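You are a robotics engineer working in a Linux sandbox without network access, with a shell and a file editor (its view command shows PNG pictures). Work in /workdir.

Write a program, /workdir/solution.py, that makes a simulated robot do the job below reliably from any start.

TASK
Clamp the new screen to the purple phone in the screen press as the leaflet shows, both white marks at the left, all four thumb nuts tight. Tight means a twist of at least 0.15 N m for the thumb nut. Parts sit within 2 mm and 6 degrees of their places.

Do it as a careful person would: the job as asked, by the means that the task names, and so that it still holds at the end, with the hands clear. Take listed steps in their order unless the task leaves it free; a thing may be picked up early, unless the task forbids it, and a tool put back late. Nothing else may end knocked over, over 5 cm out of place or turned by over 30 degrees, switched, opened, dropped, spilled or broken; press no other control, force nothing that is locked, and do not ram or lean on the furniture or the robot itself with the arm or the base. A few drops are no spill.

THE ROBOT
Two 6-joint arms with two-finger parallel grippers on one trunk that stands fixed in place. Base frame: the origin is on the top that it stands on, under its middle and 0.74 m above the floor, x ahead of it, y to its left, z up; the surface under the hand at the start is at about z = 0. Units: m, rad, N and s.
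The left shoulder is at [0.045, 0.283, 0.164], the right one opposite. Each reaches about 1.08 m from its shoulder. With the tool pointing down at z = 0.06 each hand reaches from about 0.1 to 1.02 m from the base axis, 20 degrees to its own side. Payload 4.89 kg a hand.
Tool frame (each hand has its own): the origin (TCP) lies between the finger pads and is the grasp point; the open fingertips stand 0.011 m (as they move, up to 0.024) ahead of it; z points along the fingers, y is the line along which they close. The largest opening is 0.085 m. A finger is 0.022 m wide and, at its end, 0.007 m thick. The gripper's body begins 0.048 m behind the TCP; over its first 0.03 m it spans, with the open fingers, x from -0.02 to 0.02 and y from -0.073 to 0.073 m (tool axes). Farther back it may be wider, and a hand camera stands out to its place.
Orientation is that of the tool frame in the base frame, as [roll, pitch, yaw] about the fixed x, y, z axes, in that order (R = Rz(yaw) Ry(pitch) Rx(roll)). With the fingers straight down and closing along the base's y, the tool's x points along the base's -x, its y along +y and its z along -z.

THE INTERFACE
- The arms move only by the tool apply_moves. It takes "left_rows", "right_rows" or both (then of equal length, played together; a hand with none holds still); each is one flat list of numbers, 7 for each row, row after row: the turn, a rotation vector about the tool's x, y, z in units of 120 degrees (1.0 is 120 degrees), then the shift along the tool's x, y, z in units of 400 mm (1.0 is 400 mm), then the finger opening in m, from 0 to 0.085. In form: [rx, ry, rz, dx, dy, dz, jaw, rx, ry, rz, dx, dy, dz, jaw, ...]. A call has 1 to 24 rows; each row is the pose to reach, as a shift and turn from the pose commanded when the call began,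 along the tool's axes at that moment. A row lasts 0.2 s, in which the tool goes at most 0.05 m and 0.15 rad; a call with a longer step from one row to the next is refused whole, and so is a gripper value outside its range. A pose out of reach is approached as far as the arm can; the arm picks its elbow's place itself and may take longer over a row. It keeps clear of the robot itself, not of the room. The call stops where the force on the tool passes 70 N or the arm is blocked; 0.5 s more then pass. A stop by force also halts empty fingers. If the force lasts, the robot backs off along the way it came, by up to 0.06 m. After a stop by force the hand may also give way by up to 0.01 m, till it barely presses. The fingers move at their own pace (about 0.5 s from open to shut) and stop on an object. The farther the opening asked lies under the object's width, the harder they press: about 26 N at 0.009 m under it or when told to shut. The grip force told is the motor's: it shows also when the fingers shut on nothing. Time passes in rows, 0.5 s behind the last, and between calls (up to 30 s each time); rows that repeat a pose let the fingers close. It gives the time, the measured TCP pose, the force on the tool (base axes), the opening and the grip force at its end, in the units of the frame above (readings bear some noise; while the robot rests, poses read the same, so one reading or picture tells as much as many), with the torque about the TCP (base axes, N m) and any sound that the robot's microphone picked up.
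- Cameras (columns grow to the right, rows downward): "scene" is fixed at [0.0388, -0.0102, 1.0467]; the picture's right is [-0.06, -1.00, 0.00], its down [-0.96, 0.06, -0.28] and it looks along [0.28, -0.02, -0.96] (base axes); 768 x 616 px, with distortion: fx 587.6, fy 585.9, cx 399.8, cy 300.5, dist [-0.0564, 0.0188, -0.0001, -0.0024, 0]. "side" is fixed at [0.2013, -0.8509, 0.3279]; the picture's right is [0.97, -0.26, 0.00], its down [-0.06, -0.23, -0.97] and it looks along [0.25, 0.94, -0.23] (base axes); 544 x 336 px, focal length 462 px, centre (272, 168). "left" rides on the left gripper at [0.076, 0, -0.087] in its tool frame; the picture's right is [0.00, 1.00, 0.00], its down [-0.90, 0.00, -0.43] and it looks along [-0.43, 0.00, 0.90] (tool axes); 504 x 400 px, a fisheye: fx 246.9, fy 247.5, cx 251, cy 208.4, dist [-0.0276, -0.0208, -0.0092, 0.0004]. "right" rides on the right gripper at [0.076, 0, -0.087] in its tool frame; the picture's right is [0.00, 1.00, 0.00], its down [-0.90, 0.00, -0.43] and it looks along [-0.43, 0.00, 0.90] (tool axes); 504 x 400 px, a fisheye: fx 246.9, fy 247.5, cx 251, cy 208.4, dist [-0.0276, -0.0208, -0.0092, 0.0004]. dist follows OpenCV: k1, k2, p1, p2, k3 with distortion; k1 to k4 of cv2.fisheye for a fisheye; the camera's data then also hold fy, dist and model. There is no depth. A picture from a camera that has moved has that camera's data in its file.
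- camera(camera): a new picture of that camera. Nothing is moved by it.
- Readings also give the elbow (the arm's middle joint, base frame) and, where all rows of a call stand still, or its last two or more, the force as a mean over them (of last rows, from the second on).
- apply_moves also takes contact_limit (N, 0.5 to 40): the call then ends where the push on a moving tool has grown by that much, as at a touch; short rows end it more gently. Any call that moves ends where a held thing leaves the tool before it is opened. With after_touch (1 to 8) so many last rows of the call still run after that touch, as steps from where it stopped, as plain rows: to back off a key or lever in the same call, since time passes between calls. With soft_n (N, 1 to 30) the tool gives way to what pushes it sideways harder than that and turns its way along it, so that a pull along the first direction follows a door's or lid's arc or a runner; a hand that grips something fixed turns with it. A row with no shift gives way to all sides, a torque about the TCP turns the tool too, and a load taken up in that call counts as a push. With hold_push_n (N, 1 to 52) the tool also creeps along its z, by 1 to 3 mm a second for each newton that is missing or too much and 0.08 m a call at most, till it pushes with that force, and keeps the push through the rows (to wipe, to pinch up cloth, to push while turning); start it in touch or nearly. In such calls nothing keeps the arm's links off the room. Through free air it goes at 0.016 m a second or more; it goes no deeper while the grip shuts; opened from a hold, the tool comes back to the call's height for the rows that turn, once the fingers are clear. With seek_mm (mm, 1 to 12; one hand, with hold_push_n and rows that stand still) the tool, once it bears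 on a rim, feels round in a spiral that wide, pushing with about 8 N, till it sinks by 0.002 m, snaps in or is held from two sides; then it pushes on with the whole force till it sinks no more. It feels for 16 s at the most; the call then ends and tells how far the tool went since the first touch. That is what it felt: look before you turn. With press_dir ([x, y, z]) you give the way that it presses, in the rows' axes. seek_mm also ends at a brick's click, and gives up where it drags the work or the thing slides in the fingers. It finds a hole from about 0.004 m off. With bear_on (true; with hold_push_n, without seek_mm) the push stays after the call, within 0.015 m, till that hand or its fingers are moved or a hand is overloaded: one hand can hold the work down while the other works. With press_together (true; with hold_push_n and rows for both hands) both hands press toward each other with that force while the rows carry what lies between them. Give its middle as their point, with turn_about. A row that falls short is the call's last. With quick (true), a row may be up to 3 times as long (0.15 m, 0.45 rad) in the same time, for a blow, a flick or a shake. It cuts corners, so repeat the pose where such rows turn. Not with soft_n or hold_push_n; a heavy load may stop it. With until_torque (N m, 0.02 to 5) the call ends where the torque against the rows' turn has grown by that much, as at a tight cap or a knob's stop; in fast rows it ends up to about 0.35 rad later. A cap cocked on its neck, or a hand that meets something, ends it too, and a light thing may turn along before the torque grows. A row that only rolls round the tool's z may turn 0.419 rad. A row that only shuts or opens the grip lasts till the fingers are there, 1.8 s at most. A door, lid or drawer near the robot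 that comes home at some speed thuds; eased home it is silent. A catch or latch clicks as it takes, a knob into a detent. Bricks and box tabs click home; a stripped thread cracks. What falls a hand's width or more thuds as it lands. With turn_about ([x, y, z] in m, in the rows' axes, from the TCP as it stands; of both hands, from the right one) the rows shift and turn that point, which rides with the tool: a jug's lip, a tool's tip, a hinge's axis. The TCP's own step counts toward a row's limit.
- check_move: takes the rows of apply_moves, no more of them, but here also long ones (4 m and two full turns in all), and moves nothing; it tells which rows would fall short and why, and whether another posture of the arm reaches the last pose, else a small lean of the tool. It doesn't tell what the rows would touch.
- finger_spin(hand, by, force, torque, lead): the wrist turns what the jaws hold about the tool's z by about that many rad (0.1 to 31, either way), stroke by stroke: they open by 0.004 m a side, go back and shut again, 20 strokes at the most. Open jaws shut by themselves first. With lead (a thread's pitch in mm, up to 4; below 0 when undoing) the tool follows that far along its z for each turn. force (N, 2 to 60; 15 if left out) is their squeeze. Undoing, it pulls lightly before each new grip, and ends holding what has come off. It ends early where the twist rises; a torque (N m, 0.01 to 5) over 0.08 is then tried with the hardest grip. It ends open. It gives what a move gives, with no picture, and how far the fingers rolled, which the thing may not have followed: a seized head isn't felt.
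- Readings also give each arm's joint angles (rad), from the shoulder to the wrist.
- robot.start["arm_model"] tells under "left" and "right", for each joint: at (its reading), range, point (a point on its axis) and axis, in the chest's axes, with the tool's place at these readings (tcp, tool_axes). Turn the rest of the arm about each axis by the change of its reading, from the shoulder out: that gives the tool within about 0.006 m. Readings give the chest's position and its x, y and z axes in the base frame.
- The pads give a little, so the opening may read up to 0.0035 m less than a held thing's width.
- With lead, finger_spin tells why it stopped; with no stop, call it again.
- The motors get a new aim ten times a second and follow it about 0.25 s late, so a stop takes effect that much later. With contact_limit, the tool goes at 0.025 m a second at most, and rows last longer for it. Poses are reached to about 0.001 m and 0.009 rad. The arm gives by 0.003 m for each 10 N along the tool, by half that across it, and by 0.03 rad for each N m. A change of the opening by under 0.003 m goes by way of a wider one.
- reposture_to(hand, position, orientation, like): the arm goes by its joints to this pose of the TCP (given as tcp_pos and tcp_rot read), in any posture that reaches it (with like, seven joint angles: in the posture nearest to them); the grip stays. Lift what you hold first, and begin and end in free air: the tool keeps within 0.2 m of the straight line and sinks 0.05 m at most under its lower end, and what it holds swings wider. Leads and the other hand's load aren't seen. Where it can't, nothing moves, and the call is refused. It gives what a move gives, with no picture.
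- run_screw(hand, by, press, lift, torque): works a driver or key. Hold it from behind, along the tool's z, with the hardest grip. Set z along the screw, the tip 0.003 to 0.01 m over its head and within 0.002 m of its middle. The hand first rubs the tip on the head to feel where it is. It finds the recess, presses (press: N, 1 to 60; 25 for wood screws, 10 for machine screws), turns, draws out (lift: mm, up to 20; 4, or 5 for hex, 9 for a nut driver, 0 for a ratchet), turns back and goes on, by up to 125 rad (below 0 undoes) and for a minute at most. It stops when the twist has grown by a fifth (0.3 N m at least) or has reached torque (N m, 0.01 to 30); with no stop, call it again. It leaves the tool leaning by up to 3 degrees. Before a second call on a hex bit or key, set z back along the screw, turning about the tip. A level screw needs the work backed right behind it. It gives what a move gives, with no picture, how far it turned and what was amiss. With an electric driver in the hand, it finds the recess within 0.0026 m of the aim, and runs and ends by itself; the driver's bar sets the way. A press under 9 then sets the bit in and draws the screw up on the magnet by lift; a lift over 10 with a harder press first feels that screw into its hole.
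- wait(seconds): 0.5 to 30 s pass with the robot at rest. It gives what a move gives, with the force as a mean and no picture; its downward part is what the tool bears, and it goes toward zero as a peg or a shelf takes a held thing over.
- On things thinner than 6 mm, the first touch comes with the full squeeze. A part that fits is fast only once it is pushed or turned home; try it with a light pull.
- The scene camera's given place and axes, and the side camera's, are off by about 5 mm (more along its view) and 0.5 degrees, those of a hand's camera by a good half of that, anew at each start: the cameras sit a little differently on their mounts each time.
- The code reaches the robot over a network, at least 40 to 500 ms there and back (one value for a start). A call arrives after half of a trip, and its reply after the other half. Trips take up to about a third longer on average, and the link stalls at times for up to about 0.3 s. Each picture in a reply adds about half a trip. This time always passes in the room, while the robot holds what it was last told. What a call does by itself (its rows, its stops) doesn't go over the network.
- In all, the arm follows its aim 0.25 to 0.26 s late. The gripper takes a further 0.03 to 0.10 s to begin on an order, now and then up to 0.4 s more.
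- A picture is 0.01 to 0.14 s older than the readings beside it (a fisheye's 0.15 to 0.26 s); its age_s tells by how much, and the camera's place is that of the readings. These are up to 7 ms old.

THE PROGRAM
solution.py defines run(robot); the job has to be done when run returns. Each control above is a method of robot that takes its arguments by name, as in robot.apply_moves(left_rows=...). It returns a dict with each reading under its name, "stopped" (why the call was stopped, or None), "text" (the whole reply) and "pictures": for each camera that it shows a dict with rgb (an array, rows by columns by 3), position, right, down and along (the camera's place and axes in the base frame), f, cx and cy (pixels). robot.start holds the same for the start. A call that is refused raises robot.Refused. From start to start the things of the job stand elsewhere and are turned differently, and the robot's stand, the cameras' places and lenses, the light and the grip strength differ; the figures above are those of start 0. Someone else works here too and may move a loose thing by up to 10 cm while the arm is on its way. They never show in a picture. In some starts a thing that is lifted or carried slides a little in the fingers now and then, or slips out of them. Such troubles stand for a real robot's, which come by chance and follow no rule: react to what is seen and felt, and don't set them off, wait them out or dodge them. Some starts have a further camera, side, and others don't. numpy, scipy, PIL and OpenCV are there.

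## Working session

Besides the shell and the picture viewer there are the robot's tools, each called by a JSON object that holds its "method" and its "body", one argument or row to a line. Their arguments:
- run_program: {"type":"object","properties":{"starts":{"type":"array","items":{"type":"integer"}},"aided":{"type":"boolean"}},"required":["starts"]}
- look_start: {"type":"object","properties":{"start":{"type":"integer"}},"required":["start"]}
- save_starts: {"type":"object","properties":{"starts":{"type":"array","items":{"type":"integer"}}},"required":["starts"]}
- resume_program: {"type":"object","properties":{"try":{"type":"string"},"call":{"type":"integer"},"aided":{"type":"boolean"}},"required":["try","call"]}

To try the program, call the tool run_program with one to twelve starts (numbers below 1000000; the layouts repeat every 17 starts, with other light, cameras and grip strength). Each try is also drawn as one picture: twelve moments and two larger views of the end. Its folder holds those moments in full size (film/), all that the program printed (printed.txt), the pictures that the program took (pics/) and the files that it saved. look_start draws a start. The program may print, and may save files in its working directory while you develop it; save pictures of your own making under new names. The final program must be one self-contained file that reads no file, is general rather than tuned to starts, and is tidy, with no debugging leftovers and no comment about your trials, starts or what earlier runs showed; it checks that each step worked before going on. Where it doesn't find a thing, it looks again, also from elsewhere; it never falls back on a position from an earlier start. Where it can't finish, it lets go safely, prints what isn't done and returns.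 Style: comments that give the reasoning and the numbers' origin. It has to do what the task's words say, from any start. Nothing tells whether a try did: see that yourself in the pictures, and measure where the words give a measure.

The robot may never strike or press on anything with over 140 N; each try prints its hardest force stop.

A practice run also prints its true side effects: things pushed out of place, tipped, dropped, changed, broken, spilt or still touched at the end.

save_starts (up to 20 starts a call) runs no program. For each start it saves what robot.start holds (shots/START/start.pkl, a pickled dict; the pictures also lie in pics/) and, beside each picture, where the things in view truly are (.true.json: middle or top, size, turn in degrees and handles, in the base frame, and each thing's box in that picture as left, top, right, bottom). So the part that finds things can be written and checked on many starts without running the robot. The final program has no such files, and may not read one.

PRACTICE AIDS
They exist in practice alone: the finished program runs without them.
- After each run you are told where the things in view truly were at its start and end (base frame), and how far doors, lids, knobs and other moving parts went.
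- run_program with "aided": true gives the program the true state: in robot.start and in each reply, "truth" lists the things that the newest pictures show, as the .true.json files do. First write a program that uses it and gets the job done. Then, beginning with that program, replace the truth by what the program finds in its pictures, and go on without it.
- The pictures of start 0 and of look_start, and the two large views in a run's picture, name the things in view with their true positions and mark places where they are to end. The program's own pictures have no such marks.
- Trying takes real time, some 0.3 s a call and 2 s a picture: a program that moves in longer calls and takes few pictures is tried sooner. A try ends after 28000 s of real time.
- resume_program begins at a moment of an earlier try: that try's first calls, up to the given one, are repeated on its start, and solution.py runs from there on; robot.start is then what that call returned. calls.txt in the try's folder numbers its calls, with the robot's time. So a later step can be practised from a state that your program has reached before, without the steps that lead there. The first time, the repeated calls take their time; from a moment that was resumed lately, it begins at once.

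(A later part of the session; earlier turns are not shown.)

```bash
cd /workdir; cat src/10_arm.py; cat devlog.py devrun.py rp.py
```

```text
# --------------------------------------------------------------------------------------
# Geometry
# --------------------------------------------------------------------------------------
UP = np.array([0.0, 0.0, 1.0])


def wrap(angle, period=2 * np.pi):
    return (angle + period / 2) % period - period / 2


def turn(vector):
    """Rotation matrix of a rotation vector."""
    return cv2.Rodrigues(np.asarray(vector, float))[0]


def turn_of(matrix):
    """Rotation vector of a rotation matrix."""
    return Rotation.from_matrix(matrix).as_rotvec()


class Pose:
    """A place p and axes R (columns) in some frame."""

    def __init__(self, p, R=None):
        self.p = np.array(p, float)
        self.R = np.eye(3) if R is None else R

    @staticmethod
    def flat(x, y, z=0.0, yaw=0.0):
        return Pose([x, y, z], turn(UP * yaw))

    @property
    def yaw(self):
        return np.arctan2(self.R[1, 0], self.R[0, 0])

    def __matmul__(self, other):
        return Pose(self.out(other.p), self.R @ other.R)

    def inverse(self):
        return Pose(-self.R.T @ self.p, self.R.T)

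    def out(self, points):
        return np.asarray(points) @ self.R.T + self.p

    def into(self, points):
        return (np.asarray(points) - self.p) @ self.R

    def moved(self, shift):
        return Pose(self.p + shift, self.R)

    def nudged(self, step):
        """Shifted by step[:3] and turned by step[3:], both in its own axes."""
        return Pose(self.out(step[:3]), self.R @ turn(step[3:]))

    def apart(self, other):
        """Distance on the plan."""
        return np.linalg.norm((self.p - other.p)[:2])


HALF_TURN = Pose.flat(0, 0, 0, np.pi)


def rolled(angle):
    return Pose([0, 0, 0], turn([angle, 0, 0]))


def middle(kind, pose):
    return pose @ Pose([0, 0, SIZE[kind][2] / 2])


def tool_axes(heading, lean=0.0, roll=0.0):
    """Fingers down, the camera's side (tool x) towards `heading`. A lean about the closing
    line moves the wrist away from the camera's side, a roll towards one finger."""
    c, s = np.cos(heading), np.sin(heading)
    return np.array([[c, s, 0], [s, -c, 0], [0, 0, -1.0]]) @ turn([roll, 0, 0]) @ turn([0, lean, 0])


def tip_reach(opening):
    """How far the fingertips stand ahead of the TCP (measured by touching the bench)."""
    return np.interp(opening, [0.0, 0.018, 0.025, 0.040, 0.056, 0.060, 0.070, 0.085],
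                     [0.0239, 0.0242, 0.0240, 0.0225, 0.0198, 0.0189, 0.0160, 0.0107])


# --------------------------------------------------------------------------------------
# The arms as chains of balls
# --------------------------------------------------------------------------------------
# The right arm, from robot.start["arm_model"]; the left one is its mirror image.
ARM_BASE = np.array([0.06, -0.42, 0.164])
UPPER_ARM, FOREARM, SIDE_STEP, WRIST_LINK, HAND_LENGTH = 0.425, 0.392, 0.134, 0.100, 0.242
# Joint ranges (swing, shoulder, elbow, three of the wrist), a little inside the real ones
# and away from the stretched elbow and the straight wrist, where steering is poor.
JOINT_LOW = np.array([-2.9, -1.60, 0.25, -1.10, 0.45, -2.98])
JOINT_HIGH = np.array([2.9, 1.90, 2.82, 4.70, 2.69, 2.98])


def chain(start, end, radius, count):
    return np.c_[np.linspace(start, end, count), np.full(count, radius)]


# The trunk as the pictures show it: a foot, a bracket and a pole that leans backwards.
TRUNK = np.vstack([[[0, 0, 0.025, 0.053]],
                   chain([-0.10, 0.012, 0.08], [0.064, 0.012, 0.08], 0.02, 9),
                   chain([-0.10, -0.012, 0.08], [0.064, -0.012, 0.08], 0.02, 9),
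                   chain([0, 0, 0.10], [-0.17, 0, 0.80], 0.028, 22)])


def hand_balls(opening):
    """Balls (x, y, z, radius) round the gripper and its camera, in the tool frame."""
    tip, half = tip_reach(opening), opening / 2
    finger = np.array([[x, half + y, tip - back, r] for x in (-0.007, 0.0, 0.007)
                       for y, back, r in ((0.0035, 0.004, 0.0045), (0.004, 0.012, 0.005),
                                          (0.006, 0.025, 0.007))]
                      + [[0, half + 0.014, tip - 0.044, 0.016],
                         [0, 0.047 + 0.11 * opening, -0.066, 0.018],
                         [0, 0.016 + half / 2, -0.050, 0.019]])
    body = [[0, 0, -0.088, 0.042], [0, 0, -0.125, 0.040],
            [0.078, 0, -0.102, 0.030], [0.045, 0, -0.128, 0.022]]
    return np.vstack([finger, finger * [1, -1, 1, 1], body])


class Linkage:
    """One arm's kinematics in the posture that it starts in. A configuration is (swing,
    reach and height of the wrist, the wrist's pitch, bend and roll): straight lines between
    configurations go round the arm's own base and keep an upright tool upright."""
    FOOT, INNER, OUTER = 3, 15, 26                  # the balls up to the shoulder, elbow and wrist

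    def __init__(self, side):
        self.mirror = np.array([1.0, 1.0 if side == 'right' else -1.0, 1.0])
        self.base = ARM_BASE * self.mirror

    def config(self, pose):
        """The configuration for a tool pose; NaN where the wrist can't get there."""
        x, z = pose.R[:, 0] * self.mirror, pose.R[:, 2] * self.mirror
        wrist = pose.p * self.mirror - HAND_LENGTH * z - ARM_BASE
        distance = np.hypot(wrist[0], wrist[1])
        if distance < SIDE_STEP + 0.01:
            return np.full(6, np.nan)
        swing = wrap(np.arctan2(wrist[1], wrist[0]) - np.arcsin(SIDE_STEP / distance))
        ahead = np.array([np.cos(swing), np.sin(swing), 0])
        pitch = np.arctan2(-z @ ahead, -z[2])
        link = np.cos(pitch) * ahead - np.sin(pitch) * UP
        wrist = wrist - WRIST_LINK * link
        return np.array([swing, wrist @ ahead, wrist[2], pitch, np.arccos(z @ np.cross(UP, ahead)),
                         np.arctan2(-x @ np.cross(z, link), -x @ link)])

    def frames(self, configs):
        swing, reach, height, pitch, bend, roll = np.atleast_2d(configs).T[:, :, None]
        ahead = np.cos(swing) * [1, 0, 0] + np.sin(swing) * [0, 1, 0]
        side = np.cross(UP, ahead)
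        link = np.cos(pitch) * ahead - np.sin(pitch) * UP
        z = np.cos(bend) * side - np.sin(bend) * (np.sin(pitch) * ahead + np.cos(pitch) * UP)
        x = -np.cos(roll) * link - np.sin(roll) * np.cross(z, link)
        wrist = ARM_BASE + reach * ahead + height * UP
        tcp = wrist + SIDE_STEP * side + WRIST_LINK * link + HAND_LENGTH * z
        x, z = x * self.mirror, z * self.mirror
        return ahead, side, link, wrist, tcp * self.mirror, np.stack([x, np.cross(z, x), z], -1)

    def pose(self, config):
        tcp, axes = self.frames(config)[-2:]
        return Pose(tcp[0], axes[0])

    def joints(self, configs):
        swing, reach, height, pitch, bend, roll = np.atleast_2d(configs).T
        elbow = np.arccos(np.clip((reach ** 2 + height ** 2 - UPPER_ARM ** 2 - FOREARM ** 2)
                                  / (2 * UPPER_ARM * FOREARM), -1, 1))
        shoulder = np.arctan2(reach, height) - np.arctan2(
            FOREARM * np.sin(elbow), UPPER_ARM + FOREARM * np.cos(elbow))
        return np.stack([swing, shoulder, elbow, shoulder + elbow - pitch, bend, roll], -1)

    def in_range(self, configs):
        joints = self.joints(configs)
        return np.all((joints > JOINT_LOW) & (joints < JOINT_HIGH), axis=1)

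    def balls(self, configs, carried):
        """Centres (configuration, ball, 3) and radii of the arm's links, followed by those of
        `carried`, balls in the tool frame. The radii are the housings' in the pictures."""
        ahead, side, link, wrist, tcp, axes = self.frames(configs)
        shoulder = self.joints(configs)[:, 1:2]
        base = ARM_BASE + 0 * ahead
        elbow = base + UPPER_ARM * (np.sin(shoulder) * ahead + np.cos(shoulder) * UP)
        outer = wrist + SIDE_STEP * side
        links = [(base - 0.13 * UP, base, 0.065, 3),
                 (base + 0.06 * side, base + 0.155 * side, 0.062, 3),
                 (base + 0.138 * side, elbow + 0.138 * side, 0.052, 10),
                 (elbow + 0.155 * side, elbow + 0.01 * side, 0.062, 3),
                 (elbow + 0.007 * side, wrist + 0.007 * side, 0.044, 10),
                 (wrist - 0.015 * side, outer, 0.043, 4),
                 (outer - 0.015 * link, outer + WRIST_LINK * link, 0.043, 3)]
        centres = [np.linspace(a, b, n, axis=1) * self.mirror for a, b, _, n in links]
        carried = np.vstack([chain([0, 0, -0.257], [0, 0, -0.165], 0.043, 4), carried])
        centres.append(tcp[:, None] + carried[:, :3] @ axes.transpose(0, 2, 1))
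        radii = [np.full(n, r) for _, _, r, n in links] + [carried[:, 3]]
        return np.concatenate(centres, 1), np.concatenate(radii)


def ball_gap(centres, radii, others, other_radii):
    """Per configuration, the least gap between two sets of balls."""
    a, b = centres.astype(np.float32), others.astype(np.float32)
    square = (a * a).sum(-1)[..., None] + (b * b).sum(-1)[..., None, :] - 2 * a @ np.swapaxes(b, -1, -2)
    return ((np.sqrt(np.abs(square)) - other_radii.astype(np.float32)).min(2) - radii).min(1)


# ---- development only ----
import pickle, time
np.set_printoptions(precision=4, suppress=True, linewidth=220)
LOG = open('log.txt', 'w')
def log(*a):
    LOG.write(" ".join(map(str, a)) + "\n"); LOG.flush()
class Spy:
    """Logs every call; keeps the pictures with their readings."""
    def __init__(s, robot):
        s._r = robot; s.start = robot.start; s.Refused = robot.Refused; s.last = robot.start; s.n = 0; s.pics = []; s.truth = robot.start.get('truth')
    def __getattr__(s, name):
        f = getattr(s._r, name)
        def call(**k):
            s.n += 1
            try:
                o = f(**k)
            except s.Refused as e:
                log(f'#{s.n} {name} REFUSED {e}'); raise
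            opts = {a: b for a, b in k.items() if not a.endswith('_rows')}
            if name == 'camera':
                s.pics.append((s.n, k['camera'], {a: b for a, b in s.last.items() if a not in ('pictures', 'truth')}, o['pictures'][k['camera']], o.get('truth')))
                s.truth = o.get('truth')
                log(f'#{s.n} camera {k["camera"]} pic {len(s.pics) - 1}')
                return o
            if 'left_tcp_pos' not in o:
                log(f'#{s.n} {name} {o["text"][:200]}'); return o
            s.last = o
            h = k.get('hand') or ('left' if 'left_rows' in k else 'right' if 'right_rows' in k else s.__dict__.get('h', 'left')); s.h = h
            rows = k.get(h + '_rows', [])
            extra = {a: b for a, b in o.items() if not a.startswith(('left_', 'right_', 'chest')) and a not in ('t', 'text', 'pictures', 'truth', 'stopped')}
            log(f'#{s.n} t={o["t"]:.1f} {name[:5]} {h[0]} n={len(rows) // 7} {opts or ""} p={np.round(np.array(o[h + "_tcp_pos"]) * 1000, 1).tolist()} r={o[h + "_tcp_rot"]} F={o[h + "_wrist_force"]} T={o[h + "_wrist_torque"]} gap={o[h + "_finger_gap"]} {o[h + "_finger_force"]} {o["stopped"] or ""} {extra or ""}')
            if name in ('finger_spin',): log('   TEXT', ' | '.join(l for l in o['text'].split('\n') if not l.startswith(('left_', 'right_', 'chest', 't:'))))
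            return o
        return call
    def save(s):
        pickle.dump(s.pics, open('pics.pkl', 'wb'))


import builtins, traceback
NAMES = {'screen press': 'press', 'screenless phone': 'phone', 'new screen': 'screen', 'silicone pad': 'pad', 'pressure plate': 'plate', 'clamp bar': 'bar', 'rubber buffer': 'buffer', 'thumb nut': 'nut'}
SPY = None
def print(*a):
    log('PRINT', *a); builtins.print(*a)
def fmt(p): return f'{np.round(p.p * 1000, 1).tolist()} {np.degrees(p.yaw):.1f} tilt {np.degrees(np.arccos(np.clip(p.R[2, 2], -1, 1))):.1f}'
def true(kind, p):
    c = [t for t in (SPY.truth or []) if NAMES.get(t['name']) == kind]
    if not c: return ''
    t = min(c, key=lambda t: np.hypot(*(t['centre'][:2] - p.p[:2])))
    q = np.r_[t['centre'][:2], t['foot_top_z'][0]] - p.p if kind == 'press' else t['centre'] - middle(kind, p).p
    return f"| true {np.round(q * 1000, 1).tolist()} yaw {t['yaw']} tilt {t['tilt']}"
_measure = measure
QUIET = [0]
def measure(views, kind, guess, spread=LYING, hidden=None, reaches=(8, 5, 3, 2, 2)):
    r = _measure(views, kind, guess, spread, hidden, reaches); d = guess.inverse() @ r[0]
    if not QUIET[0]: log(f'  measure {kind} {spread[0]} d={np.round(d.p * 1000, 1).tolist()} {np.round(turn_of(d.R) * 1000).tolist()} share {r[1]:.2f} at {fmt(r[0])}', true('screen' if kind == 'screen mark' else kind.split()[-1], r[0]))
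    return r
_pin = pin_down
def pin_down(kind, views, rough, ground):
    QUIET[0] = 1; r = _pin(kind, views, rough, ground); QUIET[0] = 0
    log(f'  pin {kind} g={ground:.3f} {fmt(r[0])} share {r[1]:.2f} steady {r[2]}', true(kind, r[0])); return r
_search = search
def search(kind, views, centre, radius):
    r = _search(kind, views, centre, radius); log(f'  search {kind} {np.round(centre[:2] * 1000)}', ' '.join(f'{np.round(middle(kind, p).p * 1000).astype(int).tolist()}{f:.2f}' for f, p in r[:6])); return r
_label = label_contrast
def label_contrast(view, press):
    r = _label(view, press); log(f'  label {r:.3f}'); return r
def traced(cls, name, show=lambda s, a, r: '', before=False):
    f = getattr(cls, name); static = isinstance(cls.__dict__[name], staticmethod)
    def g(s, *a, **k):
        if before: log(f'== {name}', show(s, a, None))
        t = time.process_time(); r = f(*a, **k) if static else f(s, *a, **k)
        if not before: log(f'  {name} ({time.process_time() - t:.1f}s)', show(s, a, r))
        return r
    setattr(cls, name, g)
traced(Job, 'fit', lambda s, a, r: a[0], True); traced(Job, 'recover', before=True); traced(Job, 'set_down', before=True); traced(Job, 'turn_press', lambda s, a, r: a[1], True); traced(Job, 'tighten', lambda s, a, r: f'{a[0].p[:2]} {a[1]}', True)
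traced(Job, 'lower', lambda s, a, r: f'{r * 1000:.1f} miss {np.round(a[1].into((a[0].tool @ a[0].load.pose).p) * 1000, 1).tolist()}')
traced(Job, 'feel', lambda s, a, r: f'{r * 1000:.1f} miss {np.round(a[1].into((a[0].tool @ a[0].load.pose).p) * 1000, 1).tolist()}')
traced(Job, 'spin', lambda s, a, r: f'{a[1:]} -> {r[0]:.2f} {r[1]}')
traced(Lookout, 'seated', lambda s, a, r: f'{a[1].kind} {np.round((r[0].p - a[1].pose.p) * 1000, 1).tolist()} share {r[1]:.2f}' + ' multi' * (len(a[0]) > 1))
_rec = Lookout.recognise; RECS = []
def recognise(s, kind, views, spot):
    b = s.bench; RECS.append(dict(kind=kind, pics=list(range(len(SPY.pics) - len(views), len(SPY.pics))), spot=spot, frame=b.frame.p, press=(b.press.p, b.press.R), sheet=(b.furniture[-1].centre.p, b.furniture[-1].centre.R), fitted=[(p.kind, p.pose.p, p.pose.R) for p in b.fitted]))
    pickle.dump(RECS, open('recs.pkl', 'wb')); return _rec(s, kind, views, spot)
Lookout.recognise = recognise
traced(Lookout, 'examine', lambda s, a, r: f'{a[0]} ' + (f'{fmt(r.pose)} askew {r.askew} {true(r.kind, r.pose)}' if r else 'none'))
traced(Bench, 'notice', lambda s, a, r: ' '.join(f'{p.kind}{np.round(p.pose.p[:2] * 1000).astype(int).tolist()}{p.score:.2f}' for p in s.loose if len(a) < 2 or a[1] is None or np.hypot(*(p.pose.p - a[1])[:2]) < 0.15))
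def gfmt(part, r):
    if r.arm is None: return 'none'
    g = part.pose @ r.hold; u = g.R[2]
    return f'{part.kind} {r.cost:.2f} {r.arm.side} lean {np.arctan2(u[0], -u[2]):.2f} roll {-np.arcsin(u[1]):.2f} open {r.opening:.3f} at {np.round(g.into(middle(part.kind, part.pose).p) * 1000, 1)} direct {r.direct}'
_picking = Chooser.picking
def picking(s, part, seats, choices=None):
    t = time.process_time(); r = _picking(s, part, seats, choices)
    if choices is None: log(f'  picking ({time.process_time() - t:.1f}s)', gfmt(part, r))
    return r
Chooser.picking = picking
traced(Chooser, 'rescuing', lambda s, a, r: gfmt(a[0], r))
traced(Chooser, 'dragging', lambda s, a, r: f'{r[0].side} at {np.round(r[1].p * 1000)} lean {np.arccos(min(1, -r[1].R[2, 2])):.2f} by {np.round(r[2] * 1000)}' if r else 'none')
traced(Chooser, 'resting_place', lambda s, a, r: f'{fmt(r[0])} rest {fmt(r[1])}' if r[0] else 'none')
_cal = calibrate
def calibrate(arm, views, press):
    r = _cal(arm, views, press); d = CAMERA_MOUNT.inverse() @ arm.mount
    log(f'  CALIB {arm.side} {len(views)} share {r[1]:.2f} {fmt(r[0])} mount {np.round(d.p * 1000, 1)} {np.round(turn_of(d.R) * 1000, 1)}', true('press', r[0])); MOUNTS[arm.side] = (arm.mount.p, arm.mount.R); return r
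MOUNTS = {}
if FAST:
    Job.run_down = lambda s, arm: s.let_go(arm)
    Job.tighten_all = lambda s: None
_run = run
def run(robot):
    global SPY
    SPY = Spy(robot); t0 = time.time()
    try:
        _run(SPY)
    except Exception:
        log(traceback.format_exc()); raise
    finally:
        log('END real', time.time() - t0, 'cpu', time.process_time())
        try:
            robot.wait(seconds=0.5); T = robot.camera(camera='scene').get('truth') or []
            log('FINAL', [(NAMES[t['name']], t['centre'], t['yaw'], t['tilt']) for t in T if t['name'] in NAMES])
        except Exception as e: log('FINAL?', e)
        SPY.save(); pickle.dump(MOUNTS, open('mounts.pkl', 'wb'))
# replay helpers: views of a run's pictures with its calibrated mounts
import pickle, sys, time, json, glob
exec(''.join(open(f).read() for f in sorted(glob.glob('/workdir/src/*.py'))))
np.set_printoptions(precision=2,suppress=True,linewidth=200)
NAMES={'screen press':'press','screenless phone':'phone','new screen':'screen','silicone pad':'pad','pressure plate':'plate','clamp bar':'bar','rubber buffer':'buffer','thumb nut':'nut'}
class R: pass
class Run:
    def __init__(s,name):
        d=glob.glob(f'/workdir/runs/{name}*')[0]; s.P=pickle.load(open(d+'/pics.pkl','rb')); s.M=pickle.load(open(d+'/mounts.pkl','rb'))
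    def view(s,i):
        n,name,o,c,t=s.P[i]; r=R(); r.start=dict(o,pictures={}); s.arms=[Arm(r,h) for h in ('left','right')]
        for a in s.arms:
            if a.side in s.M: a.mount=Pose(*s.M[a.side])
        return Cameras(r,s.arms).view(name,c)
    def true(s,i,kind,near=None):
        c=[t for t in s.P[i][4] if NAMES.get(t['name'])==kind]
        if near is not None: c.sort(key=lambda t:np.hypot(*(t['centre'][:2]-np.array(near[:2]))))
        t=c[0]; return Pose.flat(*t['centre'][:2],0 if kind=='press' else t['centre'][2]-SIZE[kind][2]/2,np.radians(t['yaw']+90*(kind=='bar')))
def draw(v,kind,pose,sc=4,half=None):
    im=v.rgb[:,:,::-1].copy(); im=255*(im/255)**0.7; im[v.hidden>0]=im[v.hidden>0]*0.8+[40,0,0]; im=cv2.resize(np.uint8(np.clip(im,0,255)),None,fx=sc,fy=sc,interpolation=cv2.INTER_CUBIC)
    local=v.pose.inverse()@pose; rows=edges_of(kind,local.inverse().p); sp,ac,off,sh=edge_offsets(v,local,rows,None,2)
    for s,o,h in zip(sp,off,sh):
        if h: cv2.circle(im,tuple(np.int32((s+0.5)*sc)),1,(0,255,0) if abs(o)<1 else (0,0,255),-1)
    if half:
        c=np.int32((sp.min(0)+sp.max(0))/2*sc); im=cv2.copyMakeBorder(im,half[1],half[1],half[0],half[0],0); im=im[c[1]:c[1]+2*half[1],c[0]:c[0]+2*half[0]]
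    return im
def sheet(ims,cols):
    while len(ims)%cols: ims.append(ims[0]*0)
    cv2.imwrite('/workdir/tmp/a.png',np.vstack([np.hstack(ims[k:k+cols]) for k in range(0,len(ims),cols)]))
```

```bash
cd /workdir; cat src/20_vision.py
```

```text
# --------------------------------------------------------------------------------------
# Pictures
# --------------------------------------------------------------------------------------
def ramp(value, low, high):
    return np.clip((value - low) / (high - low), 0, 1)


def corners(*values):
    """Every combination of the values given for each coordinate."""
    return np.array(list(itertools.product(*values)), float)


BALL_SKIN = corners(*[(-1, 0, 1)] * 3)
BALL_SKIN = 1.1 * BALL_SKIN / np.maximum(np.linalg.norm(BALL_SKIN, axis=1, keepdims=True), 1)


def finger_solids(opening):
    """Convex pieces, in the tool frame, that cover the gripper as its own camera sees it."""
    tip, half = tip_reach(opening), opening / 2
    pad = corners((-0.012, 0.012), (half - 0.0015, half + 0.009), (tip + 0.0015, tip - 0.040))
    outer = np.vstack([corners((-0.015, 0.015), (half + 0.002, half + 0.020), [tip - 0.026]),
                       corners((-0.020, 0.020), (half, half + 0.034), [tip - 0.046]),
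                       corners((-0.020, 0.020), (0.030, 0.072), [-0.085])])
    inner = np.vstack([corners((-0.021, 0.021), (half + 0.001, half + 0.016), [tip - 0.040]),
                       corners((-0.021, 0.021), (0.002, 0.025), [-0.080])])
    pieces = [piece * [1, side, 1] for piece in (pad, outer, inner) for side in (1, -1)]
    return pieces + [corners((-0.02, 0.034), (-0.04, 0.04), (-0.064, -0.09))]


class View:
    """A picture with its camera. A hand's camera is placed by the tool's pose and the arm's
    mount, so the view gains from a later calibration of that mount."""

    def __init__(self, picture, arm=None, tool=None):
        self.lens, self.arm, self.tool = picture, arm, tool
        self.rgb = np.asarray(picture['rgb'], np.float32)
        self.smooth = cv2.GaussianBlur(self.rgb, (0, 0), 0.7)
        self.given = Pose(picture['position'], np.array([picture[k] for k in ('right', 'down', 'along')]).T)
        self.hidden = np.zeros(self.rgb.shape[:2], np.uint8)
        if picture.get('model') == 'fisheye':
            # The picture is a disc; its black corners are the dark areas that reach the frame's.
            _, labels = cv2.connectedComponents((self.smooth.max(2) < 14).astype(np.uint8))
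            rim = np.isin(labels, [k for k in labels[[0, 0, -1, -1], [0, -1, 0, -1]] if k])
            rows, columns = np.indices(rim.shape)
            rim &= np.hypot(columns - picture['cx'], rows - picture['cy']) > 0.45 * rim.shape[1]
            self.hidden = cv2.dilate(rim.astype(np.uint8), np.ones((9, 9), np.uint8))
        self.tone = None

    @property
    def pose(self):
        return self.tool @ self.arm.mount if self.arm else self.given

    def pixels(self, local):
        """Pixels of points given in the camera's frame; far outside where out of sight."""
        lens = self.lens
        x, y, z = np.moveaxis(local, -1, 0)
        k = lens.get('dist', np.zeros(5))
        if lens.get('model') == 'fisheye':
            radius = np.hypot(x, y) + 1e-12
            angle = np.arctan2(radius, z)
            bent = angle * np.polyval([k[3], k[2], k[1], k[0], 1], np.minimum(angle, 1.25) ** 2)
            u, v = x * bent / radius, y * bent / radius
        else:
            x, y = x / np.maximum(z, 0.01), y / np.maximum(z, 0.01)
            square = np.minimum(x * x + y * y, 2.5)
            gain = np.polyval([k[4], k[1], k[0], 1], square)
            u = x * gain + np.clip(2 * k[2] * x * y + k[3] * (square + 2 * x * x), -0.1, 0.1)
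            v = y * gain + np.clip(k[2] * (square + 2 * y * y) + 2 * k[3] * x * y, -0.1, 0.1)
        return np.stack([lens['f'] * u + lens['cx'], lens.get('fy', lens['f']) * v + lens['cy']], -1)

    def project(self, points):
        return self.pixels(self.pose.into(points))

    def grain(self, point):
        """Metres that a pixel covers on the bench near this point."""
        spots = self.project(point + 0.001 * np.array([[0, 0, 0], [1, 0, 0], [0, 1, 0]]))
        return 0.001 / np.sqrt(abs(np.linalg.det(spots[1:] - spots[0])) + 1e-9)

    def lowered(self, pose, foot, height):
        """Where a part seen at `pose` is if its underside is really at the height `foot`."""
        eye = self.pose.p - UP * height
        return Pose(eye + (pose.p - eye) * (foot - eye[2]) / (pose.p[2] - eye[2]), pose.R)

    def shows(self, pixels, hidden=None):
        hidden = self.hidden if hidden is None else hidden
        limit = np.array(hidden.shape[::-1]) - 2
        safe = np.clip(pixels, 1, limit)
        spot = np.rint(safe).astype(int)
        return np.all(safe == pixels, -1) & (hidden[spot[..., 1], spot[..., 0]] == 0)

    def masked(self, solids, hidden=None):
        """The mask of hidden pixels with those behind these convex solids added."""
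        hidden = (self.hidden if hidden is None else hidden).copy()
        for solid in solids:
            local = self.pose.into(solid)
            if local[:, 2].max() > 0.02:
                if len(solid) < 20:                 # long edges bend in a fisheye
                    local = np.linspace(local[:, None], local[None], 5).reshape(-1, 3)
                outline = np.clip(self.pixels(local), -4000, 4000).astype(np.int32)
                cv2.fillConvexPoly(hidden, cv2.convexHull(outline), 1)
        return hidden

    def balance(self, beige=None):
        """Express colours as log ratios (red/green, blue/green, green) against the bench's
        beige, which takes out each camera's exposure and colour cast. Gives that beige; the
        one passed in serves where too little of the bench shows."""
        log = np.log(self.smooth + 8)
        tone = np.dstack([log[..., 0] - log[..., 1], log[..., 2] - log[..., 1], log[..., 1]])
        below = self.pose.p[:2] if self.arm else (0.3, 0.1)
        span = np.linspace(-0.3, 0.3, 70)
        spots = self.project(corners(np.clip(below[0] + span, 0.05, 0.5), below[1] + span, [0]))
        spots = np.rint(spots[self.shows(spots)]).astype(int)
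        sample = tone[spots[:, 1], spots[:, 0]]
        warmth = sample[:, 0] - sample[:, 1]
        sample = sample[(warmth > 0.08) & (warmth < 0.55) & (sample[:, 0] < 0.25)]
        if len(sample) > 50:
            beige = np.median(sample, 0)
        self.tone = tone - np.float32(np.median(tone, (0, 1)) if beige is None else beige)
        return beige

    def sample(self, points, hidden=None):
        """Colours at points (rows, columns, 3), and where they are in sight."""
        spots = self.project(points).astype(np.float32)
        seen = self.shows(spots, hidden)
        spots = np.clip(spots, -1, 5000)
        return cv2.remap(self.tone, spots[..., 0], spots[..., 1], cv2.INTER_LINEAR), seen

    def patch(self, frame, x, y, z):
        """Colours in sight on a rectangle given in a frame by its ranges of x and y."""
        tone, seen = self.sample(frame.out(corners(np.linspace(*x, 9), np.linspace(*y, 9), [z]))[None])
        return tone[seen]


COLOUR = {'pad': 'orange', 'bar': 'red', 'buffer': 'yellow', 'nut': 'dull'}


def colour_maps(tone):
    """How far each colour is that of a part. Against the bench, (red/green, blue/green) is
    (0.7, 0.1) on a bar, (0.53, -0.39) on the pad, (0.13, -0.9) on a buffer, (-0.29, 0.38) on
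    a mat and (-0.06, 0.16) on anything grey, however bright."""
    a, b, light = np.moveaxis(tone, -1, 0)
    blue = ramp(b - a, 0.42, 0.55) * ramp(light, -1.2, -0.9)
    dark = ramp(-light, 0.45, 0.85) * ramp(-a, -0.25, -0.12) * ramp(b, -0.25, -0.1) * (1 - blue)
    grey = np.maximum(ramp(b - a, 0.07, 0.15) * (1 - blue), dark)
    return {'red': ramp(a, 0.17, 0.33) * ramp(b, -0.22, -0.1), 'blue': blue, 'dark': dark, 'grey': grey,
            'orange': ramp(a, 0.25, 0.4) * ramp(-b, 0.1, 0.22),
            'yellow': ramp(-b, 0.15, 0.35) * ramp(-a, -0.4, -0.28),
            'dull': grey * ramp(-light, 0.05, 0.35)}


# --------------------------------------------------------------------------------------
# Finding parts: their shapes are matched to colour maps of the bench as seen from above
# --------------------------------------------------------------------------------------
def outside(x, y, kind):
    """Distance from a part's outline on the plan, negative within it."""
    length, width, _ = SIZE[kind]
    radius = width / 2 if kind in RINGS + ('bar',) else 0.006
    dx, dy = np.abs(x) - length / 2 + radius, np.abs(y) - width / 2 + radius
    return np.hypot(np.maximum(dx, 0), np.maximum(dy, 0)) + np.minimum(np.maximum(dx, dy), 0) - radius


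def pattern(kind, x, y):
    """Regions (colour, weight, where) whose weighted mean colours add up to 1 on the part."""
    if kind == 'mats':
        edge = outside(x, np.abs(y) - MAT_OFFSET, 'mat')
        return [('blue', 1, (edge < -0.001) & (edge > -0.009)), ('blue', -1, (edge > 0.002) & (edge < 0.012))]
    edge = outside(x, y, kind)
    if kind == 'press':
        nest = np.maximum(np.abs(x) - NEST_OUTER[0], np.abs(y) - NEST_OUTER[1])
        walls = (nest < 0) & (nest > -0.009) & (np.abs(x) > NEST_ARM_END)
        return [('dark', 0.7, walls), ('dark', -0.5, (edge < -0.003) & (nest > 0.005)),
                ('grey', 0.3, (edge < -0.003) & (nest > 0.003)), ('grey', -0.3, (edge > 0.008) & (edge < 0.016))]
    colour = COLOUR.get(kind, 'grey')
    if kind in RINGS:
        return [(colour, 1, (edge < -0.0005) & (np.hypot(x, y) > 0.004)),
                (colour, -1.5, (edge > 0.005) & (edge < 0.011))]
    return [(colour, 0.5, edge < -0.002), (colour, 0.5, (edge < -0.001) & (edge > -0.007)),
            (colour, -1, (edge > 0.002) & (edge < 0.009))]


def match(view, kind, xs, ys, foot, hidden=None, least=0.5):
    """(score, pose) of the places within the ranges xs, ys where a part that stands at the
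    height `foot` fits the view, best first. A half-hidden one scores less."""
    fine = xs[1] - xs[0] < 0.4
    step = (0.001 if fine else 0.002) if kind in RINGS else 0.003 if fine or kind == 'bar' else 0.004
    half = {'mats': 0.34, 'press': 0.125}.get(kind) or np.hypot(*SIZE[kind][:2]) / 2 + 0.012
    height = {'mats': 0.002, 'press': 0.023}.get(kind) or SIZE[kind][2] * 0.8
    gx, gy = np.arange(xs[0] - half, xs[1] + half, step), np.arange(ys[0] - half, ys[1] + half, step)
    grid = np.stack(np.meshgrid(gx, gy, [foot + height], indexing='ij'), -1)[:, :, 0]
    tone, seen = view.sample(grid, hidden)
    seen = seen.astype(np.float32)
    maps = colour_maps(tone)
    offsets = np.arange(-round(half / step), round(half / step) + 1) * step
    u, v = np.meshgrid(offsets, offsets, indexing='ij')
    yaws = {'mats': np.radians(np.arange(-9, 10, 3)), 'buffer': [0.0], 'nut': [0.0]}.get(
        kind, np.radians(np.arange(0, 180, 6 if fine else 7.5)))
    best, best_yaw = np.zeros_like(seen), np.zeros_like(seen)
    for yaw in yaws:
        score, sight = 0, 1
        for colour, weight, where in pattern(kind, u * np.cos(yaw) + v * np.sin(yaw),
                                             v * np.cos(yaw) - u * np.sin(yaw)):
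            kernel = (where / where.sum()).astype(np.float32)
            share, total = [cv2.filter2D(layer, -1, kernel, borderType=cv2.BORDER_CONSTANT)
                            for layer in (seen, maps[colour] * seen)]
            score = score + weight * total / np.maximum(share, 0.1)
            sight = np.minimum(sight, share)
        score = score * (0.5 + 0.5 * sight) * (sight > 0.3)
        best_yaw[score > best] = yaw
        best = np.maximum(best, score)
    best[(gx < xs[0]) | (gx > xs[1])] = 0
    best[:, (gy < ys[0]) | (gy > ys[1])] = 0
    found = []
    while best.max() > least and len(found) < 12:
        i, j = np.unravel_index(best.argmax(), best.shape)
        pose = Pose.flat(gx[i], gy[j], foot, best_yaw[i, j])
        found.append((float(best[i, j]), pose))
        if kind == 'mats':
            break
        local = pose.into(grid)
        best[outside(local[..., 0], local[..., 1], kind) < 0.4 * SIZE[kind][1]] = 0
    return found


def mark_contrast(view, pose, kind):
    """How much brighter than its surroundings the white mark is, taken at -x, for the pose
    as it is and turned end for end."""
    contrasts = []
    for frame in (pose, pose @ HALF_TURN):
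        top = SIZE[kind][2]
        mark = view.patch(frame, (-0.060, -0.053), (-0.006, 0.006), top)
        beside = view.patch(frame, (-0.049, -0.042), (-0.012, 0.012), top)
        enough = min(len(mark), len(beside)) > 20
        contrasts.append(np.percentile(mark[:, 2], 70) - np.median(beside[:, 2]) if enough else 0.0)
    return contrasts


def tell_slab(view, pose):
    """Which of the three grey slabs this is, and its pose with any white mark at -x. The
    phone has an orange plug opposite its mark; the screen is black unless it glares."""
    turned = pose @ HALF_TURN
    plugs = [view.patch(frame, (0.044, 0.055), (-0.007, 0.007), 0.006) for frame in (pose, turned)]
    warmth = [np.percentile(p[:, 0] - p[:, 1], 70) if len(p) > 20 else 0.0 for p in plugs]
    if max(warmth) > 0.2:
        return 'phone', pose if warmth[0] > warmth[1] else turned
    marks = mark_contrast(view, pose, 'screen')
    core = view.patch(pose, (-0.028, 0.028), (-0.015, 0.015), 0.004)
    flanks = np.vstack([view.patch(frame, (0.039, 0.050), (-0.02, 0.02), 0.004) for frame in (pose, turned)])
    if min(len(core), len(flanks)) < 20:
        return 'plate', pose
    core, flanks = np.median(core[:, 2]), np.median(flanks[:, 2])
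    if flanks > -0.6 and flanks - core > 0.5 and max(marks) < 0.6:
        return 'phone', pose if marks[0] > marks[1] else turned
    if max(marks) > 0.4 or min(core, flanks) < -0.9:
        return 'screen', pose if marks[0] > marks[1] else turned
    return 'plate', pose


def label_contrast(view, press):
    """Print on the press's edge at -y less that on its edge at +y: the lettering makes the
    brightness along its line vary where bare metal's doesn't."""
    busy = []
    for side in (-1, 1):
        line = press.out(corners(np.linspace(-0.022, 0.022, 60), side * np.array([0.054, 0.055, 0.056]), [0.014]))
        beside = line + press.R[:, 1] * side * -0.006
        (on, seen), (off, seen_too) = view.sample(line[None]), view.sample(beside[None])
        if (seen & seen_too).mean() < 0.7:
            return 0.0
        busy.append(np.median((off - on)[seen & seen_too][:, 2]))
    return busy[0] - busy[1]


def find_leaflet(views, bench):
    """The leaflet's foot: the pose at which the sheet's lower and side edges best divide pale
    paper from the bench. It stands somewhere behind the mats."""
    slope = np.array([LEAFLET_DEPTH, 0, LEAFLET_TOP]) / np.hypot(LEAFLET_DEPTH, LEAFLET_TOP)
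    along = np.outer(np.linspace(-0.19, 0.19, 16), [0, 1, 0])
    rise = np.outer(np.linspace(0.02, 0.12, 5), slope)
    paper = np.vstack([along + 0.014 * slope] + [rise + [0, s * (LEAFLET_HALF - 0.007), 0] for s in (1, -1)])
    bare = np.vstack([along - [0.010, 0, 0]] + [rise + [0, s * (LEAFLET_HALF + 0.007), 0] for s in (1, -1)])
    best = np.array([bench.p[0] + 0.2, bench.p[1], 0.0])
    for spans, counts in (((0.09, 0.15, 0.35), (19, 31, 15)), ((0.012, 0.016, 0.05), (9, 9, 9))):
        trials = best + corners(*[np.linspace(-s, s, n) for s, n in zip(spans, counts)])
        cos, sin = np.cos(trials[:, 2:]), np.sin(trials[:, 2:])
        total, count = 0, 0
        for view in views:
            pale, seen = [], True
            for points in (paper, bare):
                x, y, z = points.T
                tone, shown = view.sample(np.stack([trials[:, :1] + cos * x - sin * y,
                                                    trials[:, 1:2] + sin * x + cos * y, z + 0 * cos], -1))
                pale.append(np.clip(tone[..., 1] - tone[..., 0], -0.05, 0.15) + 0.3 * np.clip(tone[..., 2], -0.4, 0.3))
                seen = seen & shown
            total = total + (np.clip(pale[0] - pale[1], -0.1, 0.2) * seen).sum(1)
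            count = count + seen.sum(1)
        score = total / np.maximum(count, 0.7 * np.max(count) + 1)
        best = trials[score.argmax()]
    return Pose.flat(best[0], best[1], 0, best[2]) if score.max() > 0.07 else None


# --------------------------------------------------------------------------------------
# Measuring parts: their edges are fitted to the picture's, to a fraction of a pixel
# --------------------------------------------------------------------------------------
# Mixes of red, green, blue and log(blue/green) that rise on leaving a region of that colour.
# The last holds in the fingers' shadow too. ANY takes a change of whatever kind, for surfaces
# that mirror the light.
DARK, BRIGHT, ANY = (0.33, 0.33, 0.33, 0), (-0.33, -0.33, -0.33, 0), (0, 0, 0, 0)
RED, ORANGE, YELLOW = (-0.8, 0.8, 0, 0), (-0.7, 0, 0.7, 0), (0, 0, 0, 60)


def side(start, end, count):
    """Points and outward normals along a side of an outline that runs anticlockwise."""
    dx, dy = np.subtract(end, start) / np.linalg.norm(np.subtract(end, start))
    return np.c_[np.linspace(start, end, count), np.tile([dy, -dx], (count, 1))]


def rectangle(length, width, trim, spacing, x=0.0):
    a, b = length / 2, width / 2
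    long = side((trim - a, -b), (a - trim, -b), max(2, round(length / spacing / 1.5)))
    short = side((a, trim - b), (a, b - trim), max(2, round(width / spacing)))
    return np.vstack([long, short, -long, -short]) + [x, 0, 0, 0]


def circle(radius, count, x=0.0, span=(0, 2 * np.pi)):
    angles = np.linspace(*span, count, endpoint=False)
    normals = np.c_[np.cos(angles), np.sin(angles)]
    return np.c_[normals * radius + [x, 0], normals]


def outline(kind, count):
    """About that many points (x, y, normal x, normal y) round a part's rim."""
    length, width, _ = SIZE[kind]
    if kind in RINGS:
        return circle(RADIUS[kind], count)
    if kind == 'bar':
        flank, cap = side((-0.036, -0.009), (0.036, -0.009), count // 4 + 1), circle(0.010, count // 4 - 1, 0.046, (-1.6, 1.85))
        return np.vstack([flank, cap, -flank, -cap])
    return rectangle(length, width, 0.008, 0.29 / count)


def edges_of(kind, eye):
    """Rows (x, y, z, normal x, normal y, colour mix) of the edges that show from `eye`, all
    in the part's frame."""
    def edge(rim, top, mix, foot=None):
        # Where a wall faces the camera, its outline against the background is its far end.
        facing = ((eye[:2] - rim[:, :2]) * rim[:, 2:]).sum(1) > 0
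        z = np.where(facing == (eye[2] > top), top if foot is None else foot, top)
        return np.c_[rim[:, :2], z, rim[:, 2:], np.tile(mix, (len(z), 1))]

    if kind in ('press', 'filled press'):
        (xi, yi), (xo, yo), end = NEST_INNER, NEST_OUTER, NEST_ARM_END
        half = [side((xo, 0.002), (xo, yo - 0.004), 11), side((xo - 0.004, yo), (end + 0.003, yo), 8),
                side((end, yo - 0.002), (end, yi + 0.004), 2)]
        if kind == 'press':
            half += [side((xi, yi - 0.008), (xi, 0.002), 8), side((end + 0.003, yi), (xi - 0.007, yi), 4)]
        walls = np.vstack([np.vstack(half) * [sx, sy, sx, sy] for sx in (1, -1) for sy in (1, -1)])
        base = edge(rectangle(0.176, 0.124, 0.012, 0.007), 0.0133, ANY, 0)
        # The walls' upper edges are bevelled by 2 mm.
        return np.vstack([edge(walls, NEST_TOP - 0.002, DARK, 0.014), base[base[:, 2] > 0]])
    if kind == 'screen mark':
        return edge(rectangle(0.0045, 0.018, 0.002, 0.002, -0.0572), SIZE['screen'][2], BRIGHT)
    if kind.startswith('fallen'):
        # Any way up and on any ground: the nearer face's rim, and the other's where a wall shows.
        kind = kind.split()[1]
        rim, faces = outline(kind, 40 if kind == 'buffer' else 60), [0, SIZE[kind][2]]
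        rim[:, :2] += 0.0003 * rim[:, 2:] * (kind == 'buffer')
        wall = ((eye[:2] - rim[:, :2]) * rim[:, 2:]).sum(1) > 0.2 * np.linalg.norm(eye)
        near, far = sorted(faces, key=lambda z: abs(eye[2] - z))
        return np.vstack([edge(rim, near, ANY), edge(rim[wall], far, ANY)])
    length, width, top = SIZE[kind]
    if kind == 'phone':                             # battery, mark and plug are flat prints
        return np.vstack([edge(rectangle(0.0716, 0.0415, 0.003, 0.003, 0.002), top, DARK),
                          edge(rectangle(0.005, 0.018, 0.002, 0.004, -0.056), top, BRIGHT),
                          edge(rectangle(0.012, 0.018, 0.003, 0.004, 0.0495), top, ORANGE)])
    if kind in SLABS:                               # the plate's walls mirror the bench, so don't show
        return edge(outline(kind, 83), top - 0.0003, ORANGE if kind == 'pad' else ANY,
                    None if kind == 'plate' else 0.0003)
    if kind == 'bar':
        return edge(outline(kind, 60), top, RED, 0)
    if kind == 'buffer':
        return edge(outline(kind, 48), top, YELLOW, 0.0005)
    hub = circle(HUB_RADIUS, 32)
    hub = hub[(hub[:, 2:] @ eye[:2] > max(eye[2], 0))]      # where the wheel doesn't hide it
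    hole = [edge(circle(0.0033, 16), top * (eye[2] > 0), DARK)] * int(abs(eye[2]) > 0.4 * np.hypot(*eye[:2]))
    return np.vstack([edge(outline(kind, 48), top, DARK, NUT_HUB), edge(hub, 0, ANY), *hole])


def edge_offsets(view, local, rows, hidden, reach):
    """For edge rows of a part at `local` (its pose in the camera's frame): their pixels, their
    outward directions, how far outward the picture's edges lie (NaN: none), and which show."""
    points, normals = rows[:, :3], np.c_[rows[:, 3:5], np.zeros(len(rows))]
    spots, ahead, beyond = [view.pixels(local.out(points + 0.001 * d)) for d in (0, np.cross(UP, normals), normals)]
    across = (ahead - spots)[:, ::-1] * [1, -1]
    across *= (np.sign(((beyond - spots) * across).sum(1)) / (np.linalg.norm(across, axis=1) + 1e-9))[:, None]
    steps = np.arange(-reach - 1, reach + 1.01, 0.25)
    line = spots[:, None] + steps[:, None] * across[:, None]
    profile = np.stack([map_coordinates(layer, (line[..., 1], line[..., 0]), order=1, mode='nearest')
                        for layer in (*np.moveaxis(view.smooth, -1, 0), view.tone[..., 1])], -1)
    change, steps, line = profile[:, 6:] - profile[:, :-6], steps[3:-3], line[:, 3:-3]
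    mix = rows[:, None, 5:]
    strength = np.where(mix.any(-1), (change * mix).sum(-1), np.linalg.norm(change, axis=-1) * 0.58)
    # Only peaks count, and of two the nearer unless the other is much stronger.
    peaks = np.zeros_like(strength)
    inner = strength[:, 1:-1]
    peaks[:, 1:-1] = inner * ((inner >= strength[:, :-2]) & (inner > strength[:, 2:]))
    peaks *= view.shows(line, hidden)
    k = np.clip((peaks * np.exp(-0.8 * (steps / reach) ** 2)).argmax(1), 1, len(steps) - 2)
    n = np.arange(len(k))
    before, at, after = strength[n, k - 1], peaks[n, k], strength[n, k + 1]
    offsets = steps[k] + 0.125 * (before - after) / np.minimum(before - 2 * at + after, -1e-6)
    shown = view.shows(spots, hidden)
    return spots, across, np.where(shown & (at > 5), offsets, np.nan), shown


def fit_edges(kind, views, place, spread, hidden, reaches):
    """Robust least squares for numbers x with the prior 0 +- spread, where place(view, x) is
    the part's pose in that view's camera frame. Gives x, and the share of the edges in sight
    that agree within a pixel."""
    spread = np.asarray(spread, float)
    x = np.zeros(len(spread))
    for reach in reaches:
        slopes, misses, in_sight = [], [], 0
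        for view in views:
            local = place(view, x)
            rows = edges_of(kind, local.inverse().p)
            spots, across, offsets, shown = edge_offsets(view, local, rows, hidden, reach)
            moves = [((view.pixels(place(view, x + d).out(rows[:, :3])) - spots) * across).sum(1) / 1e-5
                     for d in 1e-5 * np.eye(len(x))]
            found = np.isfinite(offsets)
            slopes.append(np.array(moves).T[found])
            misses.append(offsets[found])
            in_sight += shown.sum()
        slopes, misses = np.vstack(slopes), np.concatenate(misses)
        if len(misses) < 8:
            return x, 0.0
        change = np.zeros(len(x))
        for scale in np.geomspace(reach, max(0.5, reach / 5), 6):
            weights = 1 / (1 + ((misses - slopes @ change) / scale) ** 2) ** 2
            normal = (slopes.T * weights) @ slopes + np.diag(spread ** -2)
            change = np.linalg.solve(normal, (slopes.T * weights) @ misses - x / spread ** 2)
        x = x + change
    return x, (np.abs(misses - slopes @ change) < 1).sum() / in_sight


LYING = (0.01, 0.01, 1e-5, 1e-5, 1e-5, 0.2)         # free to shift and turn on the plan only


def measure(views, kind, guess, spread=LYING, hidden=None, reaches=(8, 5, 3, 2, 2)):
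    """A part's pose near a guess, and the share of its edges that agree."""
    starts = {view: view.pose.inverse() @ guess for view in views}
    x, share = fit_edges(kind, views, lambda view, x: starts[view].nudged(x), spread, hidden, reaches)
    return guess.nudged(x), share


def calibrate(arm, views, press):
    """Correct the mount of an arm's camera, which is off by some 3 mm and 0.3 degrees, so that
    views from different sides agree on the press. Gives the press's pose and the edges' share."""
    def place(view, x):
        return (view.tool @ arm.mount.nudged(x[6:])).inverse() @ press.nudged(x[:6])

    x, share = fit_edges('press', views, place, LYING + (0.004,) * 3 + (0.008,) * 3, None, (14, 10, 6, 4, 3, 2, 2))
    if share > 0.5:
        arm.mount = arm.mount.nudged(x[6:])
    return press.nudged(x[:6]), share
```

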